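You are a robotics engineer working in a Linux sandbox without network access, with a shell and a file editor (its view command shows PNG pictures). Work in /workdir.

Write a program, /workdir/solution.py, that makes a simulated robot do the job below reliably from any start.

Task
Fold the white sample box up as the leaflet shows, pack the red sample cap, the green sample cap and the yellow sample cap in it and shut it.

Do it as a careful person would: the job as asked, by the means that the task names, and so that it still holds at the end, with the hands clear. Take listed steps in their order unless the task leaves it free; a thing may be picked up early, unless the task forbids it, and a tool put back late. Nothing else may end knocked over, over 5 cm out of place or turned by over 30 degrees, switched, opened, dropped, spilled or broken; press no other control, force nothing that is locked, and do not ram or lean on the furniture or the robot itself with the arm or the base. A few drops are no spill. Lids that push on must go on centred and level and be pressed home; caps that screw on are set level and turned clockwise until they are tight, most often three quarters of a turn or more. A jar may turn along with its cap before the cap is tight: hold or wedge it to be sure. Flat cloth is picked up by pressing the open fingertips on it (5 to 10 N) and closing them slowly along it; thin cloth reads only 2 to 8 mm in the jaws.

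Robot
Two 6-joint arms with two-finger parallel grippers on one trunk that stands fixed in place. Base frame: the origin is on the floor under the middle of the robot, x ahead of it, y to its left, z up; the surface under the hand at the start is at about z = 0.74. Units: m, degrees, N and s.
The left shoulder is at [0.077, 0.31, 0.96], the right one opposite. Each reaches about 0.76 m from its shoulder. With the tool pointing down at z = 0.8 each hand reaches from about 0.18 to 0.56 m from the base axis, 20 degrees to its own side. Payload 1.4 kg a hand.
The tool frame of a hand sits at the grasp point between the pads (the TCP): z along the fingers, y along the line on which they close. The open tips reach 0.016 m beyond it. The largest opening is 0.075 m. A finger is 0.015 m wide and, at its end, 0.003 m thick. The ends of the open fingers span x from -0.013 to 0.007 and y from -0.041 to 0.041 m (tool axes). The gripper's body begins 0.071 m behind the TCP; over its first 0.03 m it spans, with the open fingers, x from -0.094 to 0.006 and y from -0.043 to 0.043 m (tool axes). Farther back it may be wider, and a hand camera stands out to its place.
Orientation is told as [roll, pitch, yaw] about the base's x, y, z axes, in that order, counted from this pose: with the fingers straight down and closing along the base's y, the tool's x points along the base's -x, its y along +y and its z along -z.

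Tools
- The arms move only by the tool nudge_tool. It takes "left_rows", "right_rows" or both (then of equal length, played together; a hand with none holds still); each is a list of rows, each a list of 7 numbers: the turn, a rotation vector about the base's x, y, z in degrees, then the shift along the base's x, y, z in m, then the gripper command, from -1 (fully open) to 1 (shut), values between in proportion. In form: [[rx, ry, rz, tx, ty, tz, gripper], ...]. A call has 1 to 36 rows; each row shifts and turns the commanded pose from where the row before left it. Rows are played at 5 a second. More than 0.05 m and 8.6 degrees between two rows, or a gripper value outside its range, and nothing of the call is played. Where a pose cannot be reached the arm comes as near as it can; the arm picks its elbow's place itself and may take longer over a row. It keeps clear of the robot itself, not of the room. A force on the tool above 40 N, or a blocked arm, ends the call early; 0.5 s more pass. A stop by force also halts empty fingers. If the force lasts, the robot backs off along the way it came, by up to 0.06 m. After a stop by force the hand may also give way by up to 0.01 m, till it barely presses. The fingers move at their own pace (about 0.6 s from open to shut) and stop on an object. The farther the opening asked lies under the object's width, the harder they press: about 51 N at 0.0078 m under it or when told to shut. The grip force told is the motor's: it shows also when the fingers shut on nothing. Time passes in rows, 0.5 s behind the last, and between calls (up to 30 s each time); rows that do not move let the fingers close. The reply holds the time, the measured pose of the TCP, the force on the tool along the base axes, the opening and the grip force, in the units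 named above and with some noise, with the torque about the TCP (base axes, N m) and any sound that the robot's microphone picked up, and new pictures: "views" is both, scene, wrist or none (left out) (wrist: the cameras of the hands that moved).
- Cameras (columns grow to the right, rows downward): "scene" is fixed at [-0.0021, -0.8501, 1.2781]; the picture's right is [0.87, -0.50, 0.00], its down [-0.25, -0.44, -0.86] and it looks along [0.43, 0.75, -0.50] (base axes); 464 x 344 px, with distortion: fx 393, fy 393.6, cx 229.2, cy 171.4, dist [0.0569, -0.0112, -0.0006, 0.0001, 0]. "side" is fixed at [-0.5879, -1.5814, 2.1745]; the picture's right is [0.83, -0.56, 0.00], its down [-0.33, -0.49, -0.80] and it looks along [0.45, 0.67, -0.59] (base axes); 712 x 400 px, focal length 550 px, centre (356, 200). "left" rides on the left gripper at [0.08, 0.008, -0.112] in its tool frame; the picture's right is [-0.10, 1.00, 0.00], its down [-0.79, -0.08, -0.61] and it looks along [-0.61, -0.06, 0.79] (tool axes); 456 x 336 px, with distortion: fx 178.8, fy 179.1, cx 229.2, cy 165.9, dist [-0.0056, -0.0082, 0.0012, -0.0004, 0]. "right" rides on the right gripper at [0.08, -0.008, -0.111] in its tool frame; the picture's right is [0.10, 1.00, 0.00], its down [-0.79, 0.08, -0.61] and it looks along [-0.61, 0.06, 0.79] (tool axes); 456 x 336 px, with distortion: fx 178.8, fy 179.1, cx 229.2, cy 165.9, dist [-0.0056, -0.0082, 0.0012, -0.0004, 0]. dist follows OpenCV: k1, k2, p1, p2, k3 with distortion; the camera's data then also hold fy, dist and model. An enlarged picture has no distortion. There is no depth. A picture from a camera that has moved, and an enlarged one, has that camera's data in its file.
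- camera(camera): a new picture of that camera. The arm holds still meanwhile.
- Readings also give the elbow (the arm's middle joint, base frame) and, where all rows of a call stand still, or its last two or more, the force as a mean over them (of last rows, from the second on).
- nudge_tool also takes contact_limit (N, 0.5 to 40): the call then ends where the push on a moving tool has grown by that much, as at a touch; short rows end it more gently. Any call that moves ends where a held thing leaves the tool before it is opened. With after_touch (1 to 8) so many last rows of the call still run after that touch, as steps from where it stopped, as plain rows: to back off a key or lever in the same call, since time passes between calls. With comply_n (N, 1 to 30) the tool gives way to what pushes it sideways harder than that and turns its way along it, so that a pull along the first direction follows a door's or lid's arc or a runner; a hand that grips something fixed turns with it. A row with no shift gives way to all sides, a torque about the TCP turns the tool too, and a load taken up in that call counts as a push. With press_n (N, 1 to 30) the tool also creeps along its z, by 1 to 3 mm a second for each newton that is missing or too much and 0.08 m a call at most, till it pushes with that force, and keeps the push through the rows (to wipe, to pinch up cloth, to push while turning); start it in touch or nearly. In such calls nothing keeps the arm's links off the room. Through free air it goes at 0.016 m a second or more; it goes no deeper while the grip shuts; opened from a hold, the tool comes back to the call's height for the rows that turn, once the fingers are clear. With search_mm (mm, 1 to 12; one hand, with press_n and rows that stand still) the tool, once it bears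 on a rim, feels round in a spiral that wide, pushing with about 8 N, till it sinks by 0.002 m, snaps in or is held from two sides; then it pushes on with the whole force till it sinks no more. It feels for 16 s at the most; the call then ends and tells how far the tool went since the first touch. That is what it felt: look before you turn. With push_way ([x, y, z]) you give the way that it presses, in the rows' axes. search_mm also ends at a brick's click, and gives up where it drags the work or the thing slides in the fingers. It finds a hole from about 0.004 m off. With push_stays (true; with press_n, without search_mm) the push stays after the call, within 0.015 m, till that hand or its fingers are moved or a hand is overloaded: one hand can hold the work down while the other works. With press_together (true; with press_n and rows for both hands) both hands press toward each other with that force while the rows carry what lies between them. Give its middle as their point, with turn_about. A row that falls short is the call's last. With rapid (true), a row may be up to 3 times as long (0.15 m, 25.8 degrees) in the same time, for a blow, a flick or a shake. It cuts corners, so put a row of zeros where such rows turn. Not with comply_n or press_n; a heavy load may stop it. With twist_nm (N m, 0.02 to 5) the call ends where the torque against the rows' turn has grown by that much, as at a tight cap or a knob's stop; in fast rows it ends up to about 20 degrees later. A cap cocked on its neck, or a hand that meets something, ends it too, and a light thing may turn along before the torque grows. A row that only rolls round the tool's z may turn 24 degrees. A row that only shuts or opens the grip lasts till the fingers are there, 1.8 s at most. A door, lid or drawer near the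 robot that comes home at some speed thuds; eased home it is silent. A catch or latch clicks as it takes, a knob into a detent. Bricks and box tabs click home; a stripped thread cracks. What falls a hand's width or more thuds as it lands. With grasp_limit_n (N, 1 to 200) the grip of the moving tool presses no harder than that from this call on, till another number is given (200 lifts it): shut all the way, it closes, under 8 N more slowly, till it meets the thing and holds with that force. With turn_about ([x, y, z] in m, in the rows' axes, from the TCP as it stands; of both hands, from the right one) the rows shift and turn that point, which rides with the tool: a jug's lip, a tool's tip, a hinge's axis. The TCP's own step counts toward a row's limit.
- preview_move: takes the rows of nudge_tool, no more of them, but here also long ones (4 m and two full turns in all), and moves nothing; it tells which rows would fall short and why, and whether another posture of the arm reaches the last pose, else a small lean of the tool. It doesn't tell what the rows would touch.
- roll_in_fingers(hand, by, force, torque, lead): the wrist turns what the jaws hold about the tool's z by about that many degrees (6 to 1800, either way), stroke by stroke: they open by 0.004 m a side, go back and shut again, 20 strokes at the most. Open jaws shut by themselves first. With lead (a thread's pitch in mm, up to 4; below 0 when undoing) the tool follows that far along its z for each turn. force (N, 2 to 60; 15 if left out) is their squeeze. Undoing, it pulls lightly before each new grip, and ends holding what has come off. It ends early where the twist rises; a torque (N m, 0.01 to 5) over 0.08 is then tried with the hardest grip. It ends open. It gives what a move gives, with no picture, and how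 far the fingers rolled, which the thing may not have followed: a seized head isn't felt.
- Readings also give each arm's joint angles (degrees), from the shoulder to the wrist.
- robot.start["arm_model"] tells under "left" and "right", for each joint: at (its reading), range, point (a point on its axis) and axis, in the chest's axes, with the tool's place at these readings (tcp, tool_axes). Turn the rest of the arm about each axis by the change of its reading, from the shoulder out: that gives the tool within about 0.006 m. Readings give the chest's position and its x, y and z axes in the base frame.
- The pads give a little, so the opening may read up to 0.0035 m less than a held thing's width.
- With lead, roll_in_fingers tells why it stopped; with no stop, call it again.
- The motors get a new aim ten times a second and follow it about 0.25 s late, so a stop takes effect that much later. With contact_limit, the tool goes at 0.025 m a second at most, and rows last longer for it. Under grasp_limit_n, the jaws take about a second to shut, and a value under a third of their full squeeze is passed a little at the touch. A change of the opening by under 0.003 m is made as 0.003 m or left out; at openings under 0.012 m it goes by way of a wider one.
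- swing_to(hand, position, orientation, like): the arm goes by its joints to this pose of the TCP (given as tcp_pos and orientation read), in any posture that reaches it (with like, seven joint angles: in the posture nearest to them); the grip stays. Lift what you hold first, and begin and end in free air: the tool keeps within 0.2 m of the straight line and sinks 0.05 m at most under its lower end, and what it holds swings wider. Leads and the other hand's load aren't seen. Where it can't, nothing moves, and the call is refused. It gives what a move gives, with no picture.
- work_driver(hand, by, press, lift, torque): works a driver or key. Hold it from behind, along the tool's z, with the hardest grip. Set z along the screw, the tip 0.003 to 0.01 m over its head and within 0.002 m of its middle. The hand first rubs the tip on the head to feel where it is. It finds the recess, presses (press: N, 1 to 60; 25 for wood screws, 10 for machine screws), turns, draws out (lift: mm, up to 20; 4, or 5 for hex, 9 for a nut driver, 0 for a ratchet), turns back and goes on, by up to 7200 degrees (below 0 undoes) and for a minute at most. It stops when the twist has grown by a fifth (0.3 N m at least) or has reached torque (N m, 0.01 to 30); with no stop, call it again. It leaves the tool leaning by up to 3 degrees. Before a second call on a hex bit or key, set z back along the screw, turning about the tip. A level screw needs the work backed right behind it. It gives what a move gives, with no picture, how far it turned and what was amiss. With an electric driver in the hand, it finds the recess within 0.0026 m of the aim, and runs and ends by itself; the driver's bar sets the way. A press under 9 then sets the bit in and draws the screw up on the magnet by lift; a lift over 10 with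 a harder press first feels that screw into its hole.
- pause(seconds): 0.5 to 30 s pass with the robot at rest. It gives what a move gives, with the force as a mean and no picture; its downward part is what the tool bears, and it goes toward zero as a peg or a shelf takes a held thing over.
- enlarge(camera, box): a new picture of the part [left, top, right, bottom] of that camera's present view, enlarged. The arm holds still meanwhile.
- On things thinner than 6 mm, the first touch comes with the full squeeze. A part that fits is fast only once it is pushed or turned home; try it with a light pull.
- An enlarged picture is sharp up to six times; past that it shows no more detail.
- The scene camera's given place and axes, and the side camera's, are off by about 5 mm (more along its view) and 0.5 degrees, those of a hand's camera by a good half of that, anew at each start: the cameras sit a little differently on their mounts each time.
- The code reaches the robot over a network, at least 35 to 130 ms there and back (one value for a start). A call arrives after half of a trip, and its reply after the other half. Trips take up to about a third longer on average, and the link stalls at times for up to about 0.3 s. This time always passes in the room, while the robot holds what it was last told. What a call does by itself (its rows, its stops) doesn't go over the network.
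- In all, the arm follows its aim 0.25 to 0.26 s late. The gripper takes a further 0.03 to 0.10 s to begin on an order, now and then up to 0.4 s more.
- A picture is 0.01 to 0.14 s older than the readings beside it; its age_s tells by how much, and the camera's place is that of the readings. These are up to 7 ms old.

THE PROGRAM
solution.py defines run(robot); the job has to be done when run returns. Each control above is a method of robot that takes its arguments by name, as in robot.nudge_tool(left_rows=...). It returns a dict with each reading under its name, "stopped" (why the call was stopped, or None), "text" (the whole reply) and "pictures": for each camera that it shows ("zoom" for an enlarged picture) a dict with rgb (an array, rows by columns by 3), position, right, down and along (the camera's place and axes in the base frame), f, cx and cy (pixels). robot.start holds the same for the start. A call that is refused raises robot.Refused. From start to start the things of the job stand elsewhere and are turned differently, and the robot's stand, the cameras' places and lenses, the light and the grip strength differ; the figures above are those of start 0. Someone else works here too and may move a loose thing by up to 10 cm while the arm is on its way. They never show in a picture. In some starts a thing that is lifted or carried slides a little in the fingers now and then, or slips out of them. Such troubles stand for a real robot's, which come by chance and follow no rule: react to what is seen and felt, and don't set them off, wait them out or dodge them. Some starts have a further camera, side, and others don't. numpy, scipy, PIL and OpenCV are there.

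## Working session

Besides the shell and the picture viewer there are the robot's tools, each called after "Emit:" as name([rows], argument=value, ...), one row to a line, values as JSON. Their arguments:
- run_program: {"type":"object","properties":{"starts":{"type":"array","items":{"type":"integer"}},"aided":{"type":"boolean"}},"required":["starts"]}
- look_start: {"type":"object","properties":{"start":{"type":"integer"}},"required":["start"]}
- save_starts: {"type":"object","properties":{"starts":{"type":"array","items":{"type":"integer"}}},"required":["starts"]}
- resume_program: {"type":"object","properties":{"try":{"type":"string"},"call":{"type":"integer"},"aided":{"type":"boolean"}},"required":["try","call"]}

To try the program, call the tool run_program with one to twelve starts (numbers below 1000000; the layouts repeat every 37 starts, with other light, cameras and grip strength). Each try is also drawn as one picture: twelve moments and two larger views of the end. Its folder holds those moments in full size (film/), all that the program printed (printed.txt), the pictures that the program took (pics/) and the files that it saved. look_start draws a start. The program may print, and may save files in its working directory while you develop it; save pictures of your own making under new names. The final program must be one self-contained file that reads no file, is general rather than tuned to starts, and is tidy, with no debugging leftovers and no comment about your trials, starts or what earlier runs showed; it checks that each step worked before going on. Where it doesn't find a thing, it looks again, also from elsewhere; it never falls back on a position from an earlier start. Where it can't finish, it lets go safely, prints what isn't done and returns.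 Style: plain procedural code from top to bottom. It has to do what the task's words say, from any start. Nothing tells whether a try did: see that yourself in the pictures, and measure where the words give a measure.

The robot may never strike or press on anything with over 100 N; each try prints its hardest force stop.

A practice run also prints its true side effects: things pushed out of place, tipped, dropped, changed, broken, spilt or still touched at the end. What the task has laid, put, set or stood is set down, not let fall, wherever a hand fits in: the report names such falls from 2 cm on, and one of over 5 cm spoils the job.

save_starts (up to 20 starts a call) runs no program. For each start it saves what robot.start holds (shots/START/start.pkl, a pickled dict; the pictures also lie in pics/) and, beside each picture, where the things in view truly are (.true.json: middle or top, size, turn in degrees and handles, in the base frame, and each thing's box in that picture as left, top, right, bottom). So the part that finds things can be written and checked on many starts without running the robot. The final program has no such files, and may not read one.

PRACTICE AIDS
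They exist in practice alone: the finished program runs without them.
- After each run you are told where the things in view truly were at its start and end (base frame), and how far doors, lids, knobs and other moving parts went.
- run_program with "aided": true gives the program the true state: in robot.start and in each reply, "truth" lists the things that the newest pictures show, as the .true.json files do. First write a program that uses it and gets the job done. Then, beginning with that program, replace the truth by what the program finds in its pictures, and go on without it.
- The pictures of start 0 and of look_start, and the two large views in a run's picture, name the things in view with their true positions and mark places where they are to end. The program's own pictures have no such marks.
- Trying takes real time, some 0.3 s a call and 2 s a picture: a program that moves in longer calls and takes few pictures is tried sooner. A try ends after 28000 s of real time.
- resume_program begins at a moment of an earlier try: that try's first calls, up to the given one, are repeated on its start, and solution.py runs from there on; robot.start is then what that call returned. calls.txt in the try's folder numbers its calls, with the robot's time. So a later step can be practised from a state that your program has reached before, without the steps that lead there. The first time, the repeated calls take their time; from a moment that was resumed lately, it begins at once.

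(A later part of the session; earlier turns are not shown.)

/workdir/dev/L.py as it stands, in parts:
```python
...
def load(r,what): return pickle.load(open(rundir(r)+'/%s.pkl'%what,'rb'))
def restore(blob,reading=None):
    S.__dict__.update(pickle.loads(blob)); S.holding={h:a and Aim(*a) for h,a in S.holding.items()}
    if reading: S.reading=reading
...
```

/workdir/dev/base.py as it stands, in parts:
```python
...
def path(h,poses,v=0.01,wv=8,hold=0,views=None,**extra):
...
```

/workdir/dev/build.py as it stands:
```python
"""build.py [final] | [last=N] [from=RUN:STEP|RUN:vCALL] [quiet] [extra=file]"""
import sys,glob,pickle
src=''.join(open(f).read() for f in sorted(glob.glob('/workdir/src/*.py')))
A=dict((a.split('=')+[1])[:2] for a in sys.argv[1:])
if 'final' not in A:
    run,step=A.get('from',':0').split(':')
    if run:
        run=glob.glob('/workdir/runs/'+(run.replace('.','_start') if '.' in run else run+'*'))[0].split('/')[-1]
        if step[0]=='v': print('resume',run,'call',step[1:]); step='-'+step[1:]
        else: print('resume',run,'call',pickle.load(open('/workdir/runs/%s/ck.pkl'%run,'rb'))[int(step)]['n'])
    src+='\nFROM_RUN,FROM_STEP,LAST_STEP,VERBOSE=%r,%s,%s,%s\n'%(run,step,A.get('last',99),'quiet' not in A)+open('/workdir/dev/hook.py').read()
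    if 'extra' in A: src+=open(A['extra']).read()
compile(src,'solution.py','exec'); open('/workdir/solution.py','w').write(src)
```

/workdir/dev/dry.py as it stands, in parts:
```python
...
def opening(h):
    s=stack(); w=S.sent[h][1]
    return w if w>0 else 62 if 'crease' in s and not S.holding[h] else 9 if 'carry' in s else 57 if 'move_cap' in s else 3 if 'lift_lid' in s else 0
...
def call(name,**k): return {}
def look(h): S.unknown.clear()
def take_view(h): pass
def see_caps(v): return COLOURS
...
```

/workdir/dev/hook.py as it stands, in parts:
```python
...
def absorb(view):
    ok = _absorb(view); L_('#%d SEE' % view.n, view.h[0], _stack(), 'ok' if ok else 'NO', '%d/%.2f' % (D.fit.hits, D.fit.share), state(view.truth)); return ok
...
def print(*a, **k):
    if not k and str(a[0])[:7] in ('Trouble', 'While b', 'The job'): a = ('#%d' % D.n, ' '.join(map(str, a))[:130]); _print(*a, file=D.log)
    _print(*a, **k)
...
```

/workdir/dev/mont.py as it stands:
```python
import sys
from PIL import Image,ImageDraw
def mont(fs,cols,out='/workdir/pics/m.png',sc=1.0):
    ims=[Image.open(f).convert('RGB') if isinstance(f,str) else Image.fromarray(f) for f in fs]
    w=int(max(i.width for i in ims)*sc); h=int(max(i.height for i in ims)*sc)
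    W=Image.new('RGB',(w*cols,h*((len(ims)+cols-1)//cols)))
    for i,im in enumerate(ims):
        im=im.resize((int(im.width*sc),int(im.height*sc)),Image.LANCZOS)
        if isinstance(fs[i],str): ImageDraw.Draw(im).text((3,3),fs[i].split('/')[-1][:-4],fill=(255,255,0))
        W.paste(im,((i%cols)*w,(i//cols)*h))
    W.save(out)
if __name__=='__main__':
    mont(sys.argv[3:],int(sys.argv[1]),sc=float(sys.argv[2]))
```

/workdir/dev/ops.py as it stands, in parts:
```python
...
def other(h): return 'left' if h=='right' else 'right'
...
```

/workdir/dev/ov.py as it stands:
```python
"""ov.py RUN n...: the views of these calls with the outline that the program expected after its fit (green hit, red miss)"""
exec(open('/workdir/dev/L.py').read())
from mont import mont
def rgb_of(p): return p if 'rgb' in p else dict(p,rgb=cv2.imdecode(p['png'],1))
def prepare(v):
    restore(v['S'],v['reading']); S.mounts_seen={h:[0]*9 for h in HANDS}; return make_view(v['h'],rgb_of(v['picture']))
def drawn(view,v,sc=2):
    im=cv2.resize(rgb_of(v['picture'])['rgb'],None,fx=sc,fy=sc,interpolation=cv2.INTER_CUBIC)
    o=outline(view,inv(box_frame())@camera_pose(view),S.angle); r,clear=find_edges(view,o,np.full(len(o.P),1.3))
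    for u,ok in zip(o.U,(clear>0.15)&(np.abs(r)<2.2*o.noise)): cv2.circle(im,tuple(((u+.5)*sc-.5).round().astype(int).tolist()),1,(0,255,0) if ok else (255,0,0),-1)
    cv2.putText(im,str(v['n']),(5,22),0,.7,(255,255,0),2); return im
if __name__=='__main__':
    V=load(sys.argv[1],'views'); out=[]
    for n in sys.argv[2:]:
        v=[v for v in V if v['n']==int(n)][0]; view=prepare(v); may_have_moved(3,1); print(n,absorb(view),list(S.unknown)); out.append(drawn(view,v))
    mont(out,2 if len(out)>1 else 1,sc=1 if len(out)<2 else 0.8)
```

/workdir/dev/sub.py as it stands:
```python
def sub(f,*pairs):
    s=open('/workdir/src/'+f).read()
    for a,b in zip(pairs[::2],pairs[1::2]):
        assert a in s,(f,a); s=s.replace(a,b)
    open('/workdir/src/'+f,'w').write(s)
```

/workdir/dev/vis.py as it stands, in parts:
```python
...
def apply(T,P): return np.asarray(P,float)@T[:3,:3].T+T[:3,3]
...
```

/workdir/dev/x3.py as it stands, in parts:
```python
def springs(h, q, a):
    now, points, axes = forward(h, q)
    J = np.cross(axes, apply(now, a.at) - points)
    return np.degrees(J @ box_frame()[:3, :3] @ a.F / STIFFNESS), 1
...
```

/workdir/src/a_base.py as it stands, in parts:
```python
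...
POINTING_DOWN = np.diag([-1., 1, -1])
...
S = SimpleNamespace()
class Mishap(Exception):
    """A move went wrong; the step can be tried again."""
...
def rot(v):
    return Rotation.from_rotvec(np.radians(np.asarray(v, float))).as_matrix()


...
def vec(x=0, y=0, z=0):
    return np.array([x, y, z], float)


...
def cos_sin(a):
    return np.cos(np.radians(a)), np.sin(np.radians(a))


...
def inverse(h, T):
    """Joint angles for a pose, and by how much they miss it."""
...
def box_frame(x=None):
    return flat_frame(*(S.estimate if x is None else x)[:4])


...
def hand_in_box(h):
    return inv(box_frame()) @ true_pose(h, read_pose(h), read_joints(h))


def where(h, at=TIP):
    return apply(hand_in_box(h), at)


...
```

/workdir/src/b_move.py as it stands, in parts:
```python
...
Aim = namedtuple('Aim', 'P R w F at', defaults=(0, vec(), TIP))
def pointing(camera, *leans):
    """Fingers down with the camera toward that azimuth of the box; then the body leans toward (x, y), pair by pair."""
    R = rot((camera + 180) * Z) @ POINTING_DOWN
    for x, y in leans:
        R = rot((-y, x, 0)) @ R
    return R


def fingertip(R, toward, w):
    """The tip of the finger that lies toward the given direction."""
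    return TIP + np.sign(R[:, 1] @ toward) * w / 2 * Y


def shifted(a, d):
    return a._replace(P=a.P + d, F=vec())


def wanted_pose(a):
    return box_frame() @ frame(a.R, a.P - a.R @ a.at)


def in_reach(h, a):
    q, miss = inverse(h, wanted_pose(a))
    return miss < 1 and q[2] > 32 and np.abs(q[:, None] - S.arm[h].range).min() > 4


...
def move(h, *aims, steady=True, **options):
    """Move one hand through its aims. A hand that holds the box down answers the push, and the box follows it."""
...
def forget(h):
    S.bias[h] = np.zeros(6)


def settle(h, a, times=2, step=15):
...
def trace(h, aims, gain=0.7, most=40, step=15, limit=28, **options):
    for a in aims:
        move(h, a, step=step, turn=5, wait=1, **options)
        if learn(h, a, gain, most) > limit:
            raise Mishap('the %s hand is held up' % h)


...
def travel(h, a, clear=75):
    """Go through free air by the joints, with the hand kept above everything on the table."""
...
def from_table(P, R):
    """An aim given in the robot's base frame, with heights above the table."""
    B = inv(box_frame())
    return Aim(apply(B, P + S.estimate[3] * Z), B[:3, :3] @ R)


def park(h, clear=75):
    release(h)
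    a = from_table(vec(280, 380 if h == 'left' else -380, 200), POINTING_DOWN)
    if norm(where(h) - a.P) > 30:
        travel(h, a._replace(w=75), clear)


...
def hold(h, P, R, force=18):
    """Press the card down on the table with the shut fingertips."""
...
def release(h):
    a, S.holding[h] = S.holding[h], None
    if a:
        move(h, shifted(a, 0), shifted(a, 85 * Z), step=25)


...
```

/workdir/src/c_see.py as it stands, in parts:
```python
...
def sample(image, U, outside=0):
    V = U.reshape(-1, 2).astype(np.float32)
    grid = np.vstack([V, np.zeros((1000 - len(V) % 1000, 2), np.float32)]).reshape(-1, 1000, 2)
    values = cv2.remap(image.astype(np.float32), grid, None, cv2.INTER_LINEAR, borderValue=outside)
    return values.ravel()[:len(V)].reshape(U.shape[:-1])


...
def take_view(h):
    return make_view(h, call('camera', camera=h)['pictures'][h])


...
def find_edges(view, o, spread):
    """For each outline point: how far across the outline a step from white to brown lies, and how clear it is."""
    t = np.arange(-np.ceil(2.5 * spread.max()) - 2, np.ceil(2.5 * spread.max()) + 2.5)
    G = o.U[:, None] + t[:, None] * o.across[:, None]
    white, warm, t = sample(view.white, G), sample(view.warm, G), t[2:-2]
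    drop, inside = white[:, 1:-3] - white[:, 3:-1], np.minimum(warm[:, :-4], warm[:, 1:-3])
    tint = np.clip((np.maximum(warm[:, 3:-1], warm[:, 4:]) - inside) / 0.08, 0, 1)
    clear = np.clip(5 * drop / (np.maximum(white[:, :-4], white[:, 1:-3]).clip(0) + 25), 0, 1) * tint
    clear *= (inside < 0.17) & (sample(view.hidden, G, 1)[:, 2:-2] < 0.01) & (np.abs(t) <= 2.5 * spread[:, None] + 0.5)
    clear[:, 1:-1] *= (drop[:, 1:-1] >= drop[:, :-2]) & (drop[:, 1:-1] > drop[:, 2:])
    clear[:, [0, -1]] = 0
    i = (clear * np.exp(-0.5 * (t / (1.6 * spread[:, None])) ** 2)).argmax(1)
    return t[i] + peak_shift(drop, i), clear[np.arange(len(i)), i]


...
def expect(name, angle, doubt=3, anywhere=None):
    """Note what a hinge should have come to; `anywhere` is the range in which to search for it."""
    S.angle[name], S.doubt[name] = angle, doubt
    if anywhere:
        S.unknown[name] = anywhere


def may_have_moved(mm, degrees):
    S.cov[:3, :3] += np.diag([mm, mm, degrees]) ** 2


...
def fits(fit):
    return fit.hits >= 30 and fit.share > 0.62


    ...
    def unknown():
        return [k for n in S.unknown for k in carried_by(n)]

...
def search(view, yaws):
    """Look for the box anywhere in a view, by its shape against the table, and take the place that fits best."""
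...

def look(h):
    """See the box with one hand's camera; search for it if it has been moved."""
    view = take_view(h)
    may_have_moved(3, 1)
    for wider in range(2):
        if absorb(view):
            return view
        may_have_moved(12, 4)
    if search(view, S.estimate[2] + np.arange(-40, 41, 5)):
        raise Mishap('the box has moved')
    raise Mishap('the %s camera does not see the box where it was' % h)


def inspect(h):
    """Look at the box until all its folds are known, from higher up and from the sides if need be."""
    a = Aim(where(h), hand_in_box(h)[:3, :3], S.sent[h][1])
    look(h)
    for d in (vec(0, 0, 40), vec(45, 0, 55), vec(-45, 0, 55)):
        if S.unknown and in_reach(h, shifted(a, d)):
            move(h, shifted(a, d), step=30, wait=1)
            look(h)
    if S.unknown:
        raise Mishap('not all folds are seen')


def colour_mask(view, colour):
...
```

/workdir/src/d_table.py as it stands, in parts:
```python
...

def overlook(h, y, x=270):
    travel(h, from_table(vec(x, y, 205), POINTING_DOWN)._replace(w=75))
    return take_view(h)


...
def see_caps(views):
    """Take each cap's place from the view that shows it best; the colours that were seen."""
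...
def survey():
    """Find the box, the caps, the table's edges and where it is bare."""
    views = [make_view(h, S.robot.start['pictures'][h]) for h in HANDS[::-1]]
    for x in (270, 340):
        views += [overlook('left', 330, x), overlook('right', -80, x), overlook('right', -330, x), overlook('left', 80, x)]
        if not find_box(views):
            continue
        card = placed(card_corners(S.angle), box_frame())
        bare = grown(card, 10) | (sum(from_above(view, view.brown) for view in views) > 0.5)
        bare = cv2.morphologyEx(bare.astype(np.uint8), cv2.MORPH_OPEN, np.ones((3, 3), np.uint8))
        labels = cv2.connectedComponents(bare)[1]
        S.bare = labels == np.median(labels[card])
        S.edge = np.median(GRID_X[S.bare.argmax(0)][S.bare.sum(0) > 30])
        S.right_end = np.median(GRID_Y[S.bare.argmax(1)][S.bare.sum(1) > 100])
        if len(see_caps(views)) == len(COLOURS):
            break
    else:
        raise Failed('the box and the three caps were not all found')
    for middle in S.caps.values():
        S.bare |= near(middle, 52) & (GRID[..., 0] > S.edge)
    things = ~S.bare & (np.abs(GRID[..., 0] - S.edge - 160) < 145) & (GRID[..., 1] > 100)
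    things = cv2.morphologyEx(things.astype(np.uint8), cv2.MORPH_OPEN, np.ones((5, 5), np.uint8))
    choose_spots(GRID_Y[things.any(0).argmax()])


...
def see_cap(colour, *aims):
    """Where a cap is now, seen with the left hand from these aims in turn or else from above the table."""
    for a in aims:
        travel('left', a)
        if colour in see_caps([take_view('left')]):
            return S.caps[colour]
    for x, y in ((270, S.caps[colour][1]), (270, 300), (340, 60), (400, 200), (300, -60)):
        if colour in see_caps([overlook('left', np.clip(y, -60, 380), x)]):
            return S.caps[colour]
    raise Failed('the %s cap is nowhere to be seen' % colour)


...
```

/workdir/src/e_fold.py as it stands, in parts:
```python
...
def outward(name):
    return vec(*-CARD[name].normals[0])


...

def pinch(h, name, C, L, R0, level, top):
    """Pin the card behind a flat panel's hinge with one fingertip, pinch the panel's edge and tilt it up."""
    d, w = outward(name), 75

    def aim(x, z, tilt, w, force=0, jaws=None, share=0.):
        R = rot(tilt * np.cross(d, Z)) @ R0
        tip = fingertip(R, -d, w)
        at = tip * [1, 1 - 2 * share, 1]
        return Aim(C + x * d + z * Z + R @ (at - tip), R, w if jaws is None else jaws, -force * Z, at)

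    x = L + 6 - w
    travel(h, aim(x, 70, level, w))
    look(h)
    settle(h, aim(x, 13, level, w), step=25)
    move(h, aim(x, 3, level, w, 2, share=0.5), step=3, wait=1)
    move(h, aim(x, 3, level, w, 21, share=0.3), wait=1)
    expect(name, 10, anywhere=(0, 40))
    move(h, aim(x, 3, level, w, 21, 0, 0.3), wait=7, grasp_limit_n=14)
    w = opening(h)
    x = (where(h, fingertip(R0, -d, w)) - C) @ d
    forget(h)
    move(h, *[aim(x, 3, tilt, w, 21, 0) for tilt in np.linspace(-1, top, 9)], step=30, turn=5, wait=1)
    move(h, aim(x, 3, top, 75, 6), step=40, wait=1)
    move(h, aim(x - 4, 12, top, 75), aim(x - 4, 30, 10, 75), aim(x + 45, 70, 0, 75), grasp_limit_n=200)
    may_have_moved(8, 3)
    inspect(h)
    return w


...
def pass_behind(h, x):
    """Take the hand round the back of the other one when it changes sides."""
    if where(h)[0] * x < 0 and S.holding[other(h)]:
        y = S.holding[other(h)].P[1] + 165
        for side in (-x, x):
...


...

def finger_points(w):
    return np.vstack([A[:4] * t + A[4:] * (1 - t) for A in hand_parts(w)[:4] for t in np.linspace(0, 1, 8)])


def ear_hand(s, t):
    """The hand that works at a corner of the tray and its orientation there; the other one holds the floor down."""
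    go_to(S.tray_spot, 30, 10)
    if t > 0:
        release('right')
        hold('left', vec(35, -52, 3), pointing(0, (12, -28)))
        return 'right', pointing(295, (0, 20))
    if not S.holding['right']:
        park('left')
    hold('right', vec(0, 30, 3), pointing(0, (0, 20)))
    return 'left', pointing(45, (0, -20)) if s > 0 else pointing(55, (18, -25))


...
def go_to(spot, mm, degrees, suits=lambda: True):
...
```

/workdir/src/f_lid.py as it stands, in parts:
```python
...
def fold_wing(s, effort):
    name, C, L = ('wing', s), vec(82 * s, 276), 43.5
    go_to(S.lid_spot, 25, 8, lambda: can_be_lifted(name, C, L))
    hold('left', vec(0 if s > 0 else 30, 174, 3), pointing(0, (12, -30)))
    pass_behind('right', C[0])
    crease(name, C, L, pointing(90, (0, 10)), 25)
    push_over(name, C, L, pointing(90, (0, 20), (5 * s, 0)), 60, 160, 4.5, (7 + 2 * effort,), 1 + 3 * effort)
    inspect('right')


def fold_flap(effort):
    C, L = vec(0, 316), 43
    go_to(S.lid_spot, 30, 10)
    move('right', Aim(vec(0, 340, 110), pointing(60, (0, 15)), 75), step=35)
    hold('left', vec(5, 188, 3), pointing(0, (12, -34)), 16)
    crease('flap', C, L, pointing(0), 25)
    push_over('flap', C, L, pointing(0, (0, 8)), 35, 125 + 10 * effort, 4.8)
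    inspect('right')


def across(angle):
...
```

```bash
cd /workdir; python3 - <<'E'
exec(open('/workdir/dev/L.py').read())
from mont import mont
from ov import prepare, drawn
out=[]
for run,n in (('083.0',82),('083.0',113),('083.13',95),('083.4',16)):
    v=[v for v in load(run,'views') if v['n']==n][0]; 
    import ov; view=ov.prepare(v); ov.may_have_moved(3,1); ov.absorb(view); out.append(ov.drawn(view,v))
mont(out,2,sc=0.7)
E
```

```text
Traceback (most recent call last):
  File "<stdin>", line 2, in <module>
ModuleNotFoundError: No module named 'mont'
```

```bash
cd /workdir; python3 - <<'E'
s=open('dev/ov.py').read()
s=s.replace("""    V=load(sys.argv[1],'views'); out=[]
    for n in sys.argv[2:]:
        v=""","""    out=[]
    for n in sys.argv[1:]:
        if '.' in n or n[0]=='0' or n[0]=='r': V=load(n.lstrip('r'),'views'); continue
        v=""").replace("sc=1 if len(out)<2 else 0.8","sc=1 if len(out)<2 else 0.7")
open('dev/ov.py','w').write(s)
E
python3 dev/ov.py 083.0 82 113 083.13 95 083.4 16
```

```text
82 False []
113 True []
95 False [('side', 1)]
16 True []
```

View /workdir/pics/m.png

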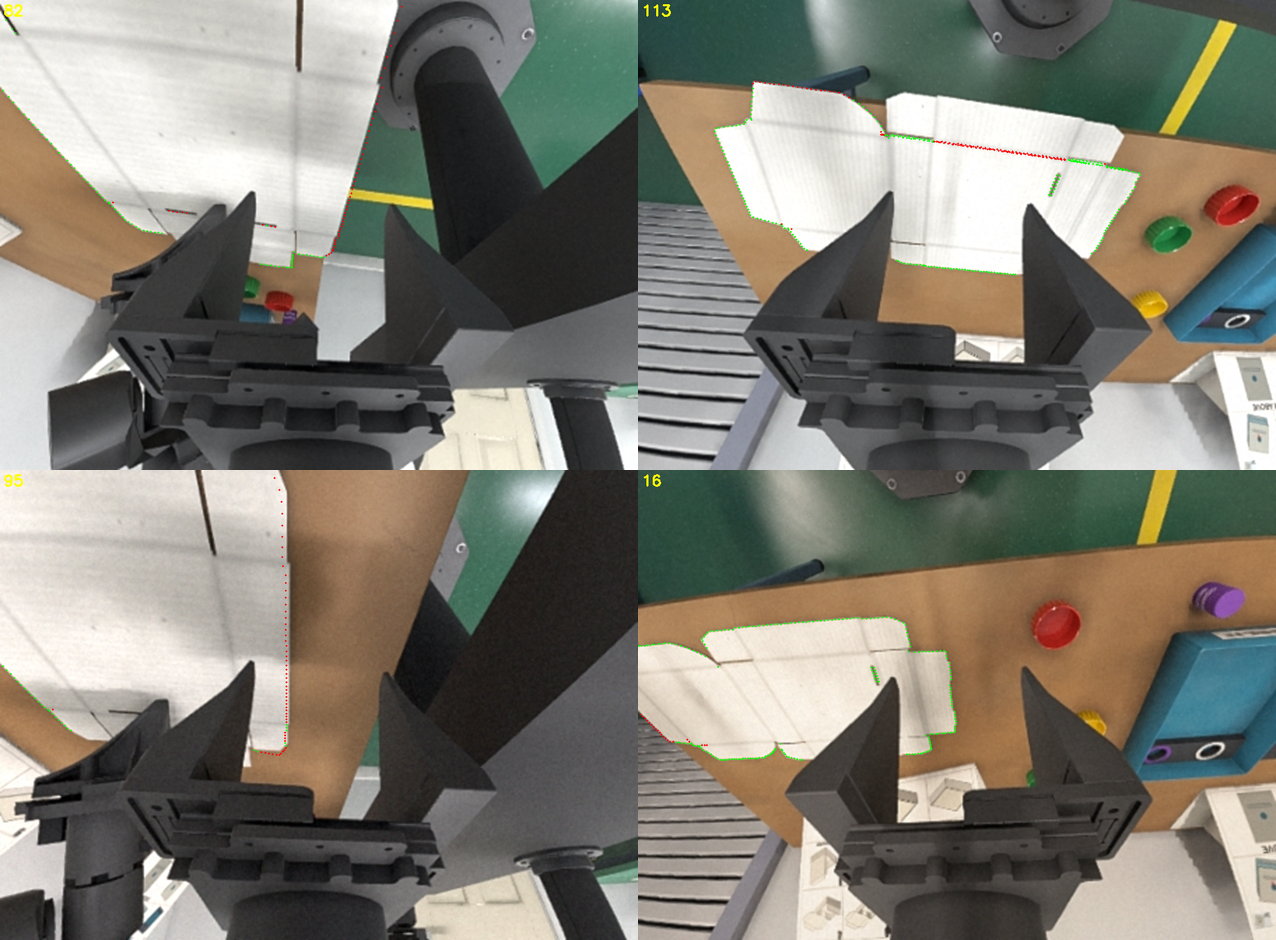

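```bash
cd /workdir; python3 - <<'E'
import sys,pickle; sys.path.insert(0,'dev')
from mont import mont
mont([pickle.load(open('shots/%d/start.pkl'%i,'rb'))['pictures']['right']['rgb'][:230] for i in range(36)],6,sc=0.42)
E
```

```text
(no output)
```

View /workdir/pics/m.png

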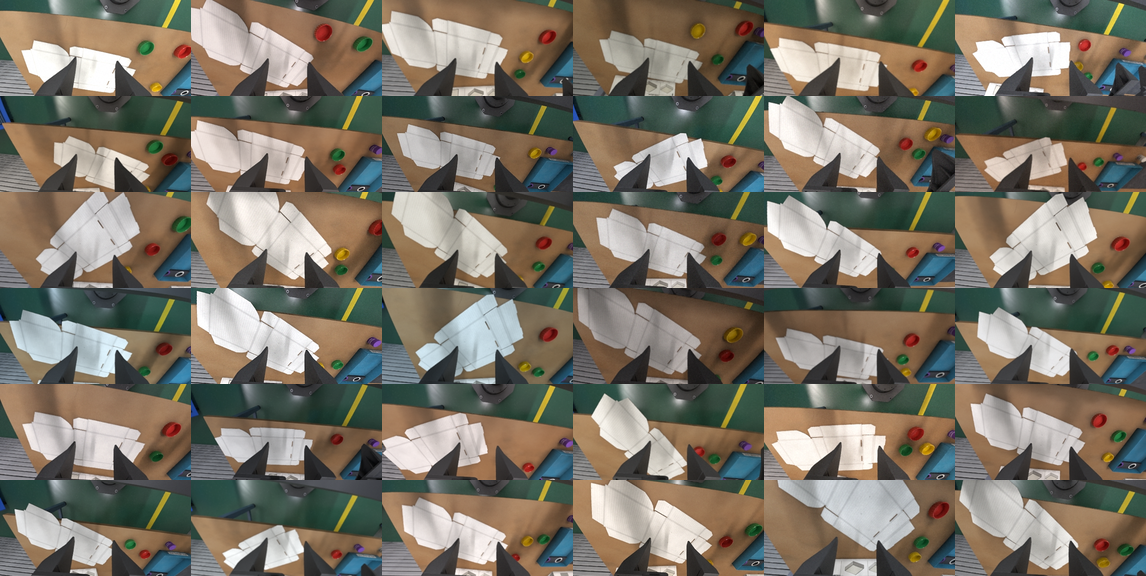

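```bash
cd /workdir; python3 - <<'E'
exec(open('dev/sub.py').read())
sub('c_see.py',
"""    white, warm, t = sample(view.white, G), sample(view.warm, G), t[2:-2]
""","""    white, warm, red, t = sample(view.white, G), sample(view.warm, G), sample(view.rgb[..., 0], G), t[2:-2]
""",
"""    tint = np.clip((np.maximum(warm[:, 3:-1], warm[:, 4:]) - inside) / 0.08, 0, 1)
""","""    browner = (np.maximum(warm[:, 3:-1], warm[:, 4:]) - inside) / 0.08
    darker = (0.75 - red[:, 4:] / (red[:, :-4] + 1)) / 0.15 * (red[:, :-4] > 80)
    tint = np.clip(np.maximum(browner, darker), 0, 1)
""",
"a step from white to brown lies","a step from white to brown or dark lies",
"""    return fit.hits >= 30 and fit.share > 0.62
""","""    return fit.hits >= 30 and fit.share > 0.62 or fit.hits >= 15 and fit.share > 0.85
""",
"""    a = Aim(where(h), hand_in_box(h)[:3, :3], S.sent[h][1])
    look(h)
    for d in (vec(0, 0, 40), vec(45, 0, 55), vec(-45, 0, 55)):
        if S.unknown and in_reach(h, shifted(a, d)):
            move(h, shifted(a, d), step=30, wait=1)
            look(h)
    if S.unknown:
        raise Mishap('not all folds are seen')
""","""    a = Aim(where(h), hand_in_box(h)[:3, :3], S.sent[h][1])
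    for d in (vec(), vec(0, 0, 40), vec(45, 0, 55), vec(-45, 0, 55)):
        if d.any():
            if not in_reach(h, shifted(a, d)):
                continue
            move(h, shifted(a, d), step=30, wait=1)
        if sees_box(take_view(h)) and not S.unknown:
            return
    raise Mishap('not all folds are seen')
""",
"""def look(h):
    \"\"\"See the box with one hand's camera; search for it if it has been moved.\"\"\"
    view = take_view(h)
    may_have_moved(3, 1)
    for wider in range(2):
        if absorb(view):
            return view
        may_have_moved(12, 4)
    if search(view, S.estimate[2] + np.arange(-40, 41, 5)):
        raise Mishap('the box has moved')
    raise Mishap('the %s camera does not see the box where it was' % h)
""","""def sees_box(view):
    for mm, degrees in ((3, 1), (12, 4)):
        may_have_moved(mm, degrees)
        if absorb(view):
            return True
    return False


def look(h):
    if not sees_box(take_view(h)):
        raise Mishap('the %s camera does not see the box where it was' % h)
""")
sub('d_table.py',
"""def overlook(h, y, x=270):
    travel(h, from_table(vec(x, y, 205), POINTING_DOWN)._replace(w=75))
""","""def overlook(h, y, far=False):
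    a = from_table(vec(410, y, 190), pointing(180, (-22, 0))) if far else from_table(vec(270, y, 205), POINTING_DOWN)
    travel(h, a._replace(w=75))
""",
"""    for x in (270, 340):
        views += [overlook('left', 330, x), overlook('right', -80, x), overlook('right', -330, x), overlook('left', 80, x)]
""","""    for far in (False, True):
        views += [overlook(h, y, far) for h, y in (('left', 330), ('right', -80), ('right', -330), ('left', 80))]
""",
"""    for x, y in ((270, S.caps[colour][1]), (270, 300), (340, 60), (400, 200), (300, -60)):
        if colour in see_caps([overlook('left', np.clip(y, -60, 380), x)]):
""","""    for y, far in ((S.caps[colour][1], False), (300, False), (60, True), (260, True), (-60, False)):
        if colour in see_caps([overlook('left', np.clip(y, -60, 380), far)]):
""")
E
python3 dev/ov.py 083.0 82 113 083.13 95 083.14 104; python3 - <<'E'
exec(open('/workdir/dev/L.py').read())
restore(load('083.14','ck')[3]['S'])
def cap(h,a):
    q,_=inverse(h,wanted_pose(a)); 
    for N in np.arange(30,5,-.5):
        if springs(h,q,a._replace(F=a.F*[1,1,0]-N*Z))[1]==1: return N
for box in ((402,-175,180),(418,-175,180),(385,-140,180)):
    S.estimate[:3]=box
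    print(box,'left hold far',[cap('left',Aim(vec(32,-52,3),pointing(0,(12,-29)),F=vec(f,0,0))) for f in (0,-2,-4)],
     'right hold',[cap('right',Aim(vec(0,52,3),pointing(0,(0,25)),F=vec(f,0,0))) for f in (0,4)],
     'left press',[cap('left',Aim(vec(45,-50,8),pointing(270,(0,-20),(12,0)),F=vec(f,0,0))) for f in (0,-3)])
for box in ((402,-15,180),(418,30,180)):
    S.estimate[:3]=box
    print(box,'left hold far',[cap('left',Aim(vec(32,174,3),pointing(0,(12,-30)),F=vec(f,0,0))) for f in (0,-2,-4)])
E
```

```text
82 True []
113 True []
95 True []
104 True []
(402, -175, 180) left hold far [np.float64(14.0), np.float64(16.0), np.float64(18.0)] right hold [np.float64(30.0), np.float64(30.0)] left press [np.float64(18.0), np.float64(22.5)]
(418, -175, 180) left hold far [np.float64(14.0), np.float64(16.0), np.float64(17.5)] right hold [np.float64(30.0), np.float64(30.0)] left press [np.float64(17.5), np.float64(21.5)]
(385, -140, 180) left hold far [np.float64(16.0), np.float64(18.5), np.float64(21.0)] right hold [np.float64(30.0), np.float64(30.0)] left press [np.float64(21.0), np.float64(26.0)]
(402, -15, 180) left hold far [np.float64(11.5), np.float64(13.0), np.float64(14.0)]
(418, 30, 180) left hold far [np.float64(13.0), np.float64(14.5), np.float64(16.0)]
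```

View /workdir/pics/m.png

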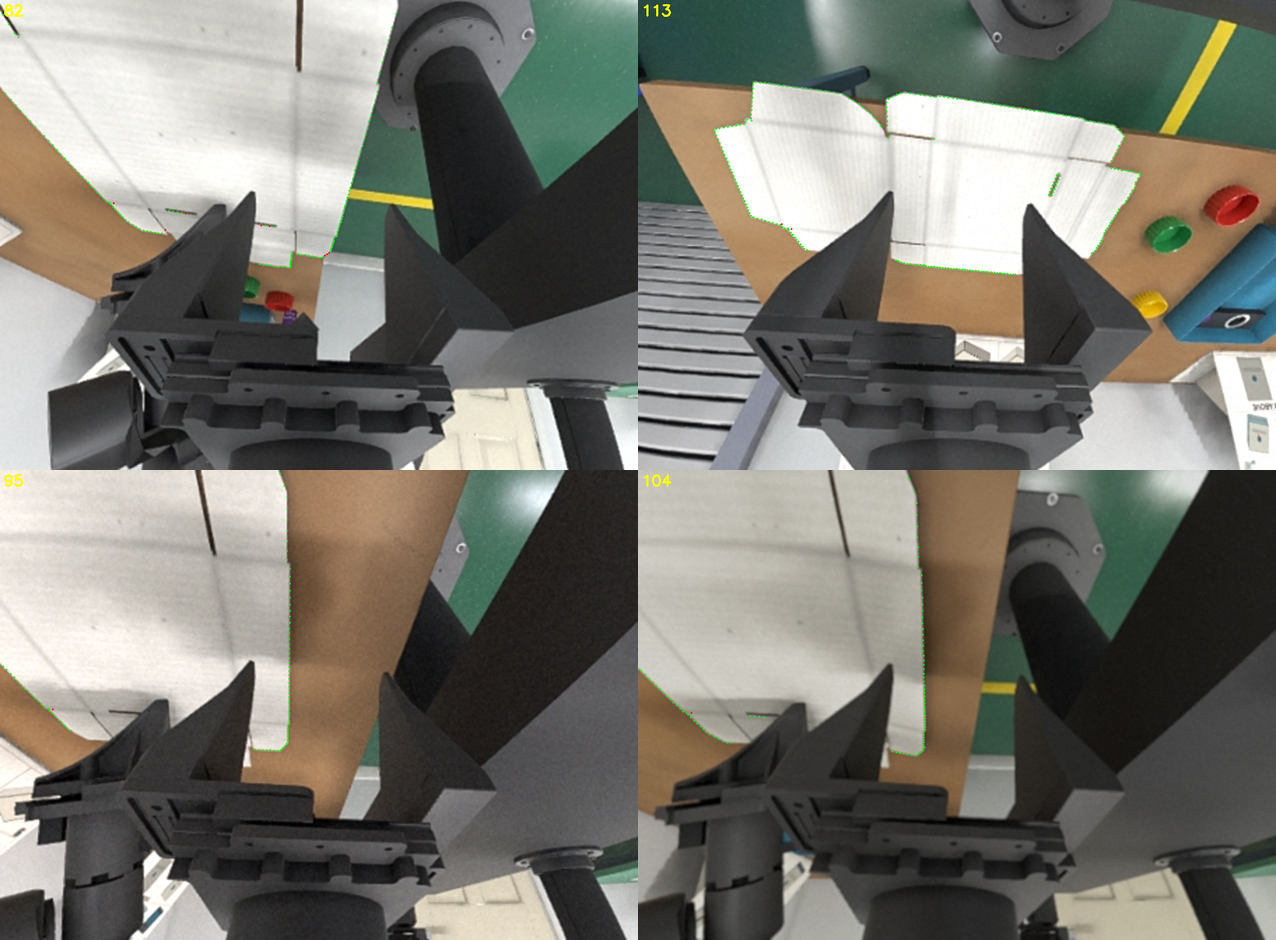

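```bash
cd /workdir; python3 - <<'E'
import re
s=open('src/e_fold.py').read()
a=s.index('def pinch(h'); b=s.index('def finger_points')
new='''def pinch(name, C, L, R0, level, top):
    """Pin the card behind a flat panel's hinge with one fingertip, pinch the panel's edge and tilt it up."""
    h, d, w = 'right', outward(name), 75

    def aim(x, z, tilt, w, force=0, jaws=None, share=0.):
        R = rot(tilt * np.cross(d, Z)) @ R0
        tip = fingertip(R, -d, w)
        at = tip * [1, 1 - 2 * share, 1]
        return Aim(C + x * d + z * Z + R @ (at - tip), R, w if jaws is None else jaws, -force * Z, at)

    x = L + 6 - w
    travel(h, aim(x, 70, level, w))
    look(h)
    settle(h, aim(x, 13, level, w), step=25)
    move(h, aim(x, 3, level, w, 2, share=0.5), step=3, wait=1)
    move(h, aim(x, 3, level, w, 21, share=0.3), wait=1)
    expect(name, 10, anywhere=(0, 40))
    move(h, aim(x, 3, level, w, 21, 0, 0.3), wait=7, grasp_limit_n=14)
    w = opening(h)
    x = (where(h, fingertip(R0, -d, w)) - C) @ d
    forget(h)
    move(h, *[aim(x, 3, tilt, w, 21, 0) for tilt in np.linspace(-1, top, 9)], step=30, turn=5, wait=1)
    move(h, aim(x, 3, top, 75, 6), step=40, wait=1)
    move(h, aim(x - 4, 12, top, 75), aim(x - 4, 30, 10, 75), aim(x - 30, 85, 0, 75), grasp_limit_n=200)
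    may_have_moved(8, 3)
    inspect(h)
    return w


def crease(name, C, L, R, top):
    """Pinch a panel until its edge stays off the table. Where the pinning fingertip slid, it gets more of the load."""
    level = -2.3
    for _ in range(4):
        if S.angle[name] >= 9 or overhangs(name, C, L):
            return
        park('left')
        release('right')
        level += 1.3 if pinch(name, C, L, R, level, top) < L + 9 else -0.8
    if S.angle[name] < 9:
        raise Mishap('a panel does not come up')


def overhangs(name, C, L):
    return apply(box_frame(), C + L * outward(name))[0] < S.edge


def can_be_lifted(name, C, L):
    """A panel's edge has to stand well out over the table's, or lie well on the table and clear of the robot."""
    x = apply(box_frame(), C + L * outward(name))[0]
    return x < S.edge - 12 or x > max(S.edge + 16, 252) or S.angle[name] > 25


def push_over(h, name, C, L, R, w, end, push, presses=(), dwell=0):
    """Lift a panel by its edge with one finger's pad, fold it over to `end` and press the fold down.

    Once the panel is well up, the push slants toward the fingertip that holds the card, lest the card turn about it.
    """
    d, r = outward(name), L - 10
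    at, along = fingertip(R, d, w), np.cross(Z, d)
    slant = np.clip((S.holding[other(h)].P - C) @ along / 200, -0.3, 0.3) * along

    def aim(x, z, F=vec()):
        return Aim(C + x * d + z * Z, R, w, F, at)

    def by_edge(angle, under, off=0., F=vec()):
        c, s = cos_sin(angle)
        return aim(L * c + 3 * s - 0.75 + off + under * R[:, 2] @ d, L * s - under, F)

    def arc(angle):
        c, s = cos_sin(angle)
        if angle > 90:
            F = np.interp(angle, [60, 160], [32, 39]) * push / r * (c * Z + s * (slant - d))
            return aim(r * c + 3 * s, 3 + r * s - 3 * c, F)
        F = np.interp(angle, [start, start + 12, 40, 60, 85], [-1, 1, 1.5, 1.5, 0]) * Z
        F += np.interp(angle, [60, 75], [1, 0.8]) * push * (np.clip((angle - 55) / 20, 0, 1) * slant - d)
        return by_edge(angle, np.interp(angle, [55, 75, 90], [12, 14, 9]), 0, F)

    c, s = cos_sin(S.angle[name])
    travel(h, aim(L * c + 12, max(80, L * s + 25)))
    look(h)
    start, (c, s) = min(S.angle[name], 27), cos_sin(S.angle[name])
    move(h, aim(L * c + 10, L * s + 12))
    settle(h, aim(L * c + 7, max(6, L * s - 10)), step=12)
    expect(name, 0.57 * end, anywhere=(0, 130))
    if L * s < 42:
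        angle = np.degrees(np.arctan2(s, c))
        under = 12 if overhangs(name, C, L) else min(12, L * s + 2)
        move(h, by_edge(angle, under, 6, -Z), step=4, wait=1)
        move(h, by_edge(angle, under, 0, -push * d - Z), step=12, wait=1)
        move(h, *map(arc, np.linspace(angle, 62, 11)[1:]), wait=1)
    trace(h, [arc(a) for a in np.linspace(end, 76, int((end - 76) / 14) + 1)[::-1] if cos_sin(a)[0] < c], gain=0.5, most=30)
    forget(h)
    for force in presses:
        z = max((where(h, at) - C)[2] - 5, 6)
        move(h, aim(2 - r, z, -force * (Z + 0.15 * d)), step=15, wait=1)
    if dwell:
        call('pause', seconds=dwell)
    back = [aim(r * c + 3, r * s + 6) for c, s in zip(*cos_sin(np.linspace(160 if presses else end, 90, 5)))]
    move(h, *back, aim(15, r + 5), aim(20, 90))


def side_hand(s, y_left, y_right):
    """The hand that folds a panel on that side of the card, and its orientation; the other one holds the card down."""
    if s > 0:
        if not S.holding['right']:
            park('left')
        hold('right', vec(0, y_right, 3), pointing(0, (0, 25)), 25)
        return 'left', pointing(270, (0, -20), (13, 0))
    release('right')
    hold('left', vec(32, y_left, 3), pointing(0, (12, -29)), 20)
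    return 'right', pointing(90, (0, 20), (-8, 0))


def fold_side(s, effort):
    name, C, L = ('side', s), vec(86.4 * s, 50), 51.6
    go_to(S.tray_spot, 25, 8, lambda: can_be_lifted(name, C, L))
    crease(name, C, L, pointing(90, (0, 10)), 27)
    h, R = side_hand(s, -52, 52)
    for t in (1, -1):
        expect(('ear', s, t), S.angle['ear', s, t], 1)
    push_over(h, name, C * [1, -s, 1], L, R, 75, 135, 5.5, (11, 17, 23 + 2 * effort), 1 + 4 * effort)
    expect(name, 90, anywhere=(0, 130))
    for t in (1, -1):
        expect(('ear', s, t), -39, anywhere=(-70, 30))
    inspect(h)


'''
open('src/e_fold.py','w').write(s[:a]+new+s[b:])
exec(open('dev/sub.py').read())
sub('e_fold.py',"""    go_to(S.tray_spot, 30, 10)
    park('left')
    release('right')
    crease('inner'""","""    go_to(S.tray_spot, 30, 10)
    crease('inner'""")
sub('f_lid.py',"""    hold('left', vec(0 if s > 0 else 30, 174, 3), pointing(0, (12, -30)))
    pass_behind('right', C[0])
    crease(name, C, L, pointing(90, (0, 10)), 25)
    push_over(name, C, L, pointing(90, (0, 20), (5 * s, 0)), 60, 160, 4.5, (7 + 2 * effort,), 1 + 3 * effort)
    inspect('right')
""","""    crease(name, C, L, pointing(90, (0, 10)), 25)
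    h, R = side_hand(s, 174, 306)
    push_over(h, name, vec(82, 208) if s > 0 else C, L, R, 75, 160, 4.5, (7 + 2 * effort,), 1 + 3 * effort)
    inspect(h)
""",
"""    move('right', Aim(vec(0, 340, 110), pointing(60, (0, 15)), 75), step=35)
    hold('left', vec(5, 188, 3), pointing(0, (12, -34)), 16)
    crease('flap', C, L, pointing(0), 25)
    push_over('flap', C, L,""","""    crease('flap', C, L, pointing(0), 25)
    release('right')
    travel('right', Aim(vec(0, 340, 110), pointing(0, (0, 8)), 35))
    hold('left', vec(5, 188, 3), pointing(0, (12, -34)), 16)
    push_over('right', 'flap', C, L,""")
s=open('dev/dry.py').read()
s=s.replace("def look(h): S.unknown.clear()","def look(h): S.unknown.clear()\ndef inspect(h): S.unknown.clear()")
open('dev/dry.py','w').write(s)
E
time python3 dev/dry.py 190 290 340 only='fold_side|fold_wing|fold_flap'
```

```text
edge 190 [ 402. -175.  180.] [402.  30. 180.]
edge 290 [ 385. -175.  180.] [385.  30. 180.]
edge 340 [ 410. -175.  180.] [410.  30. 180.]
real	0m13.247s
user	0m13.388s
sys	0m0.048s
```

```bash
cd /workdir; python3 dev/build.py last=6
```

```text
(no output)
```

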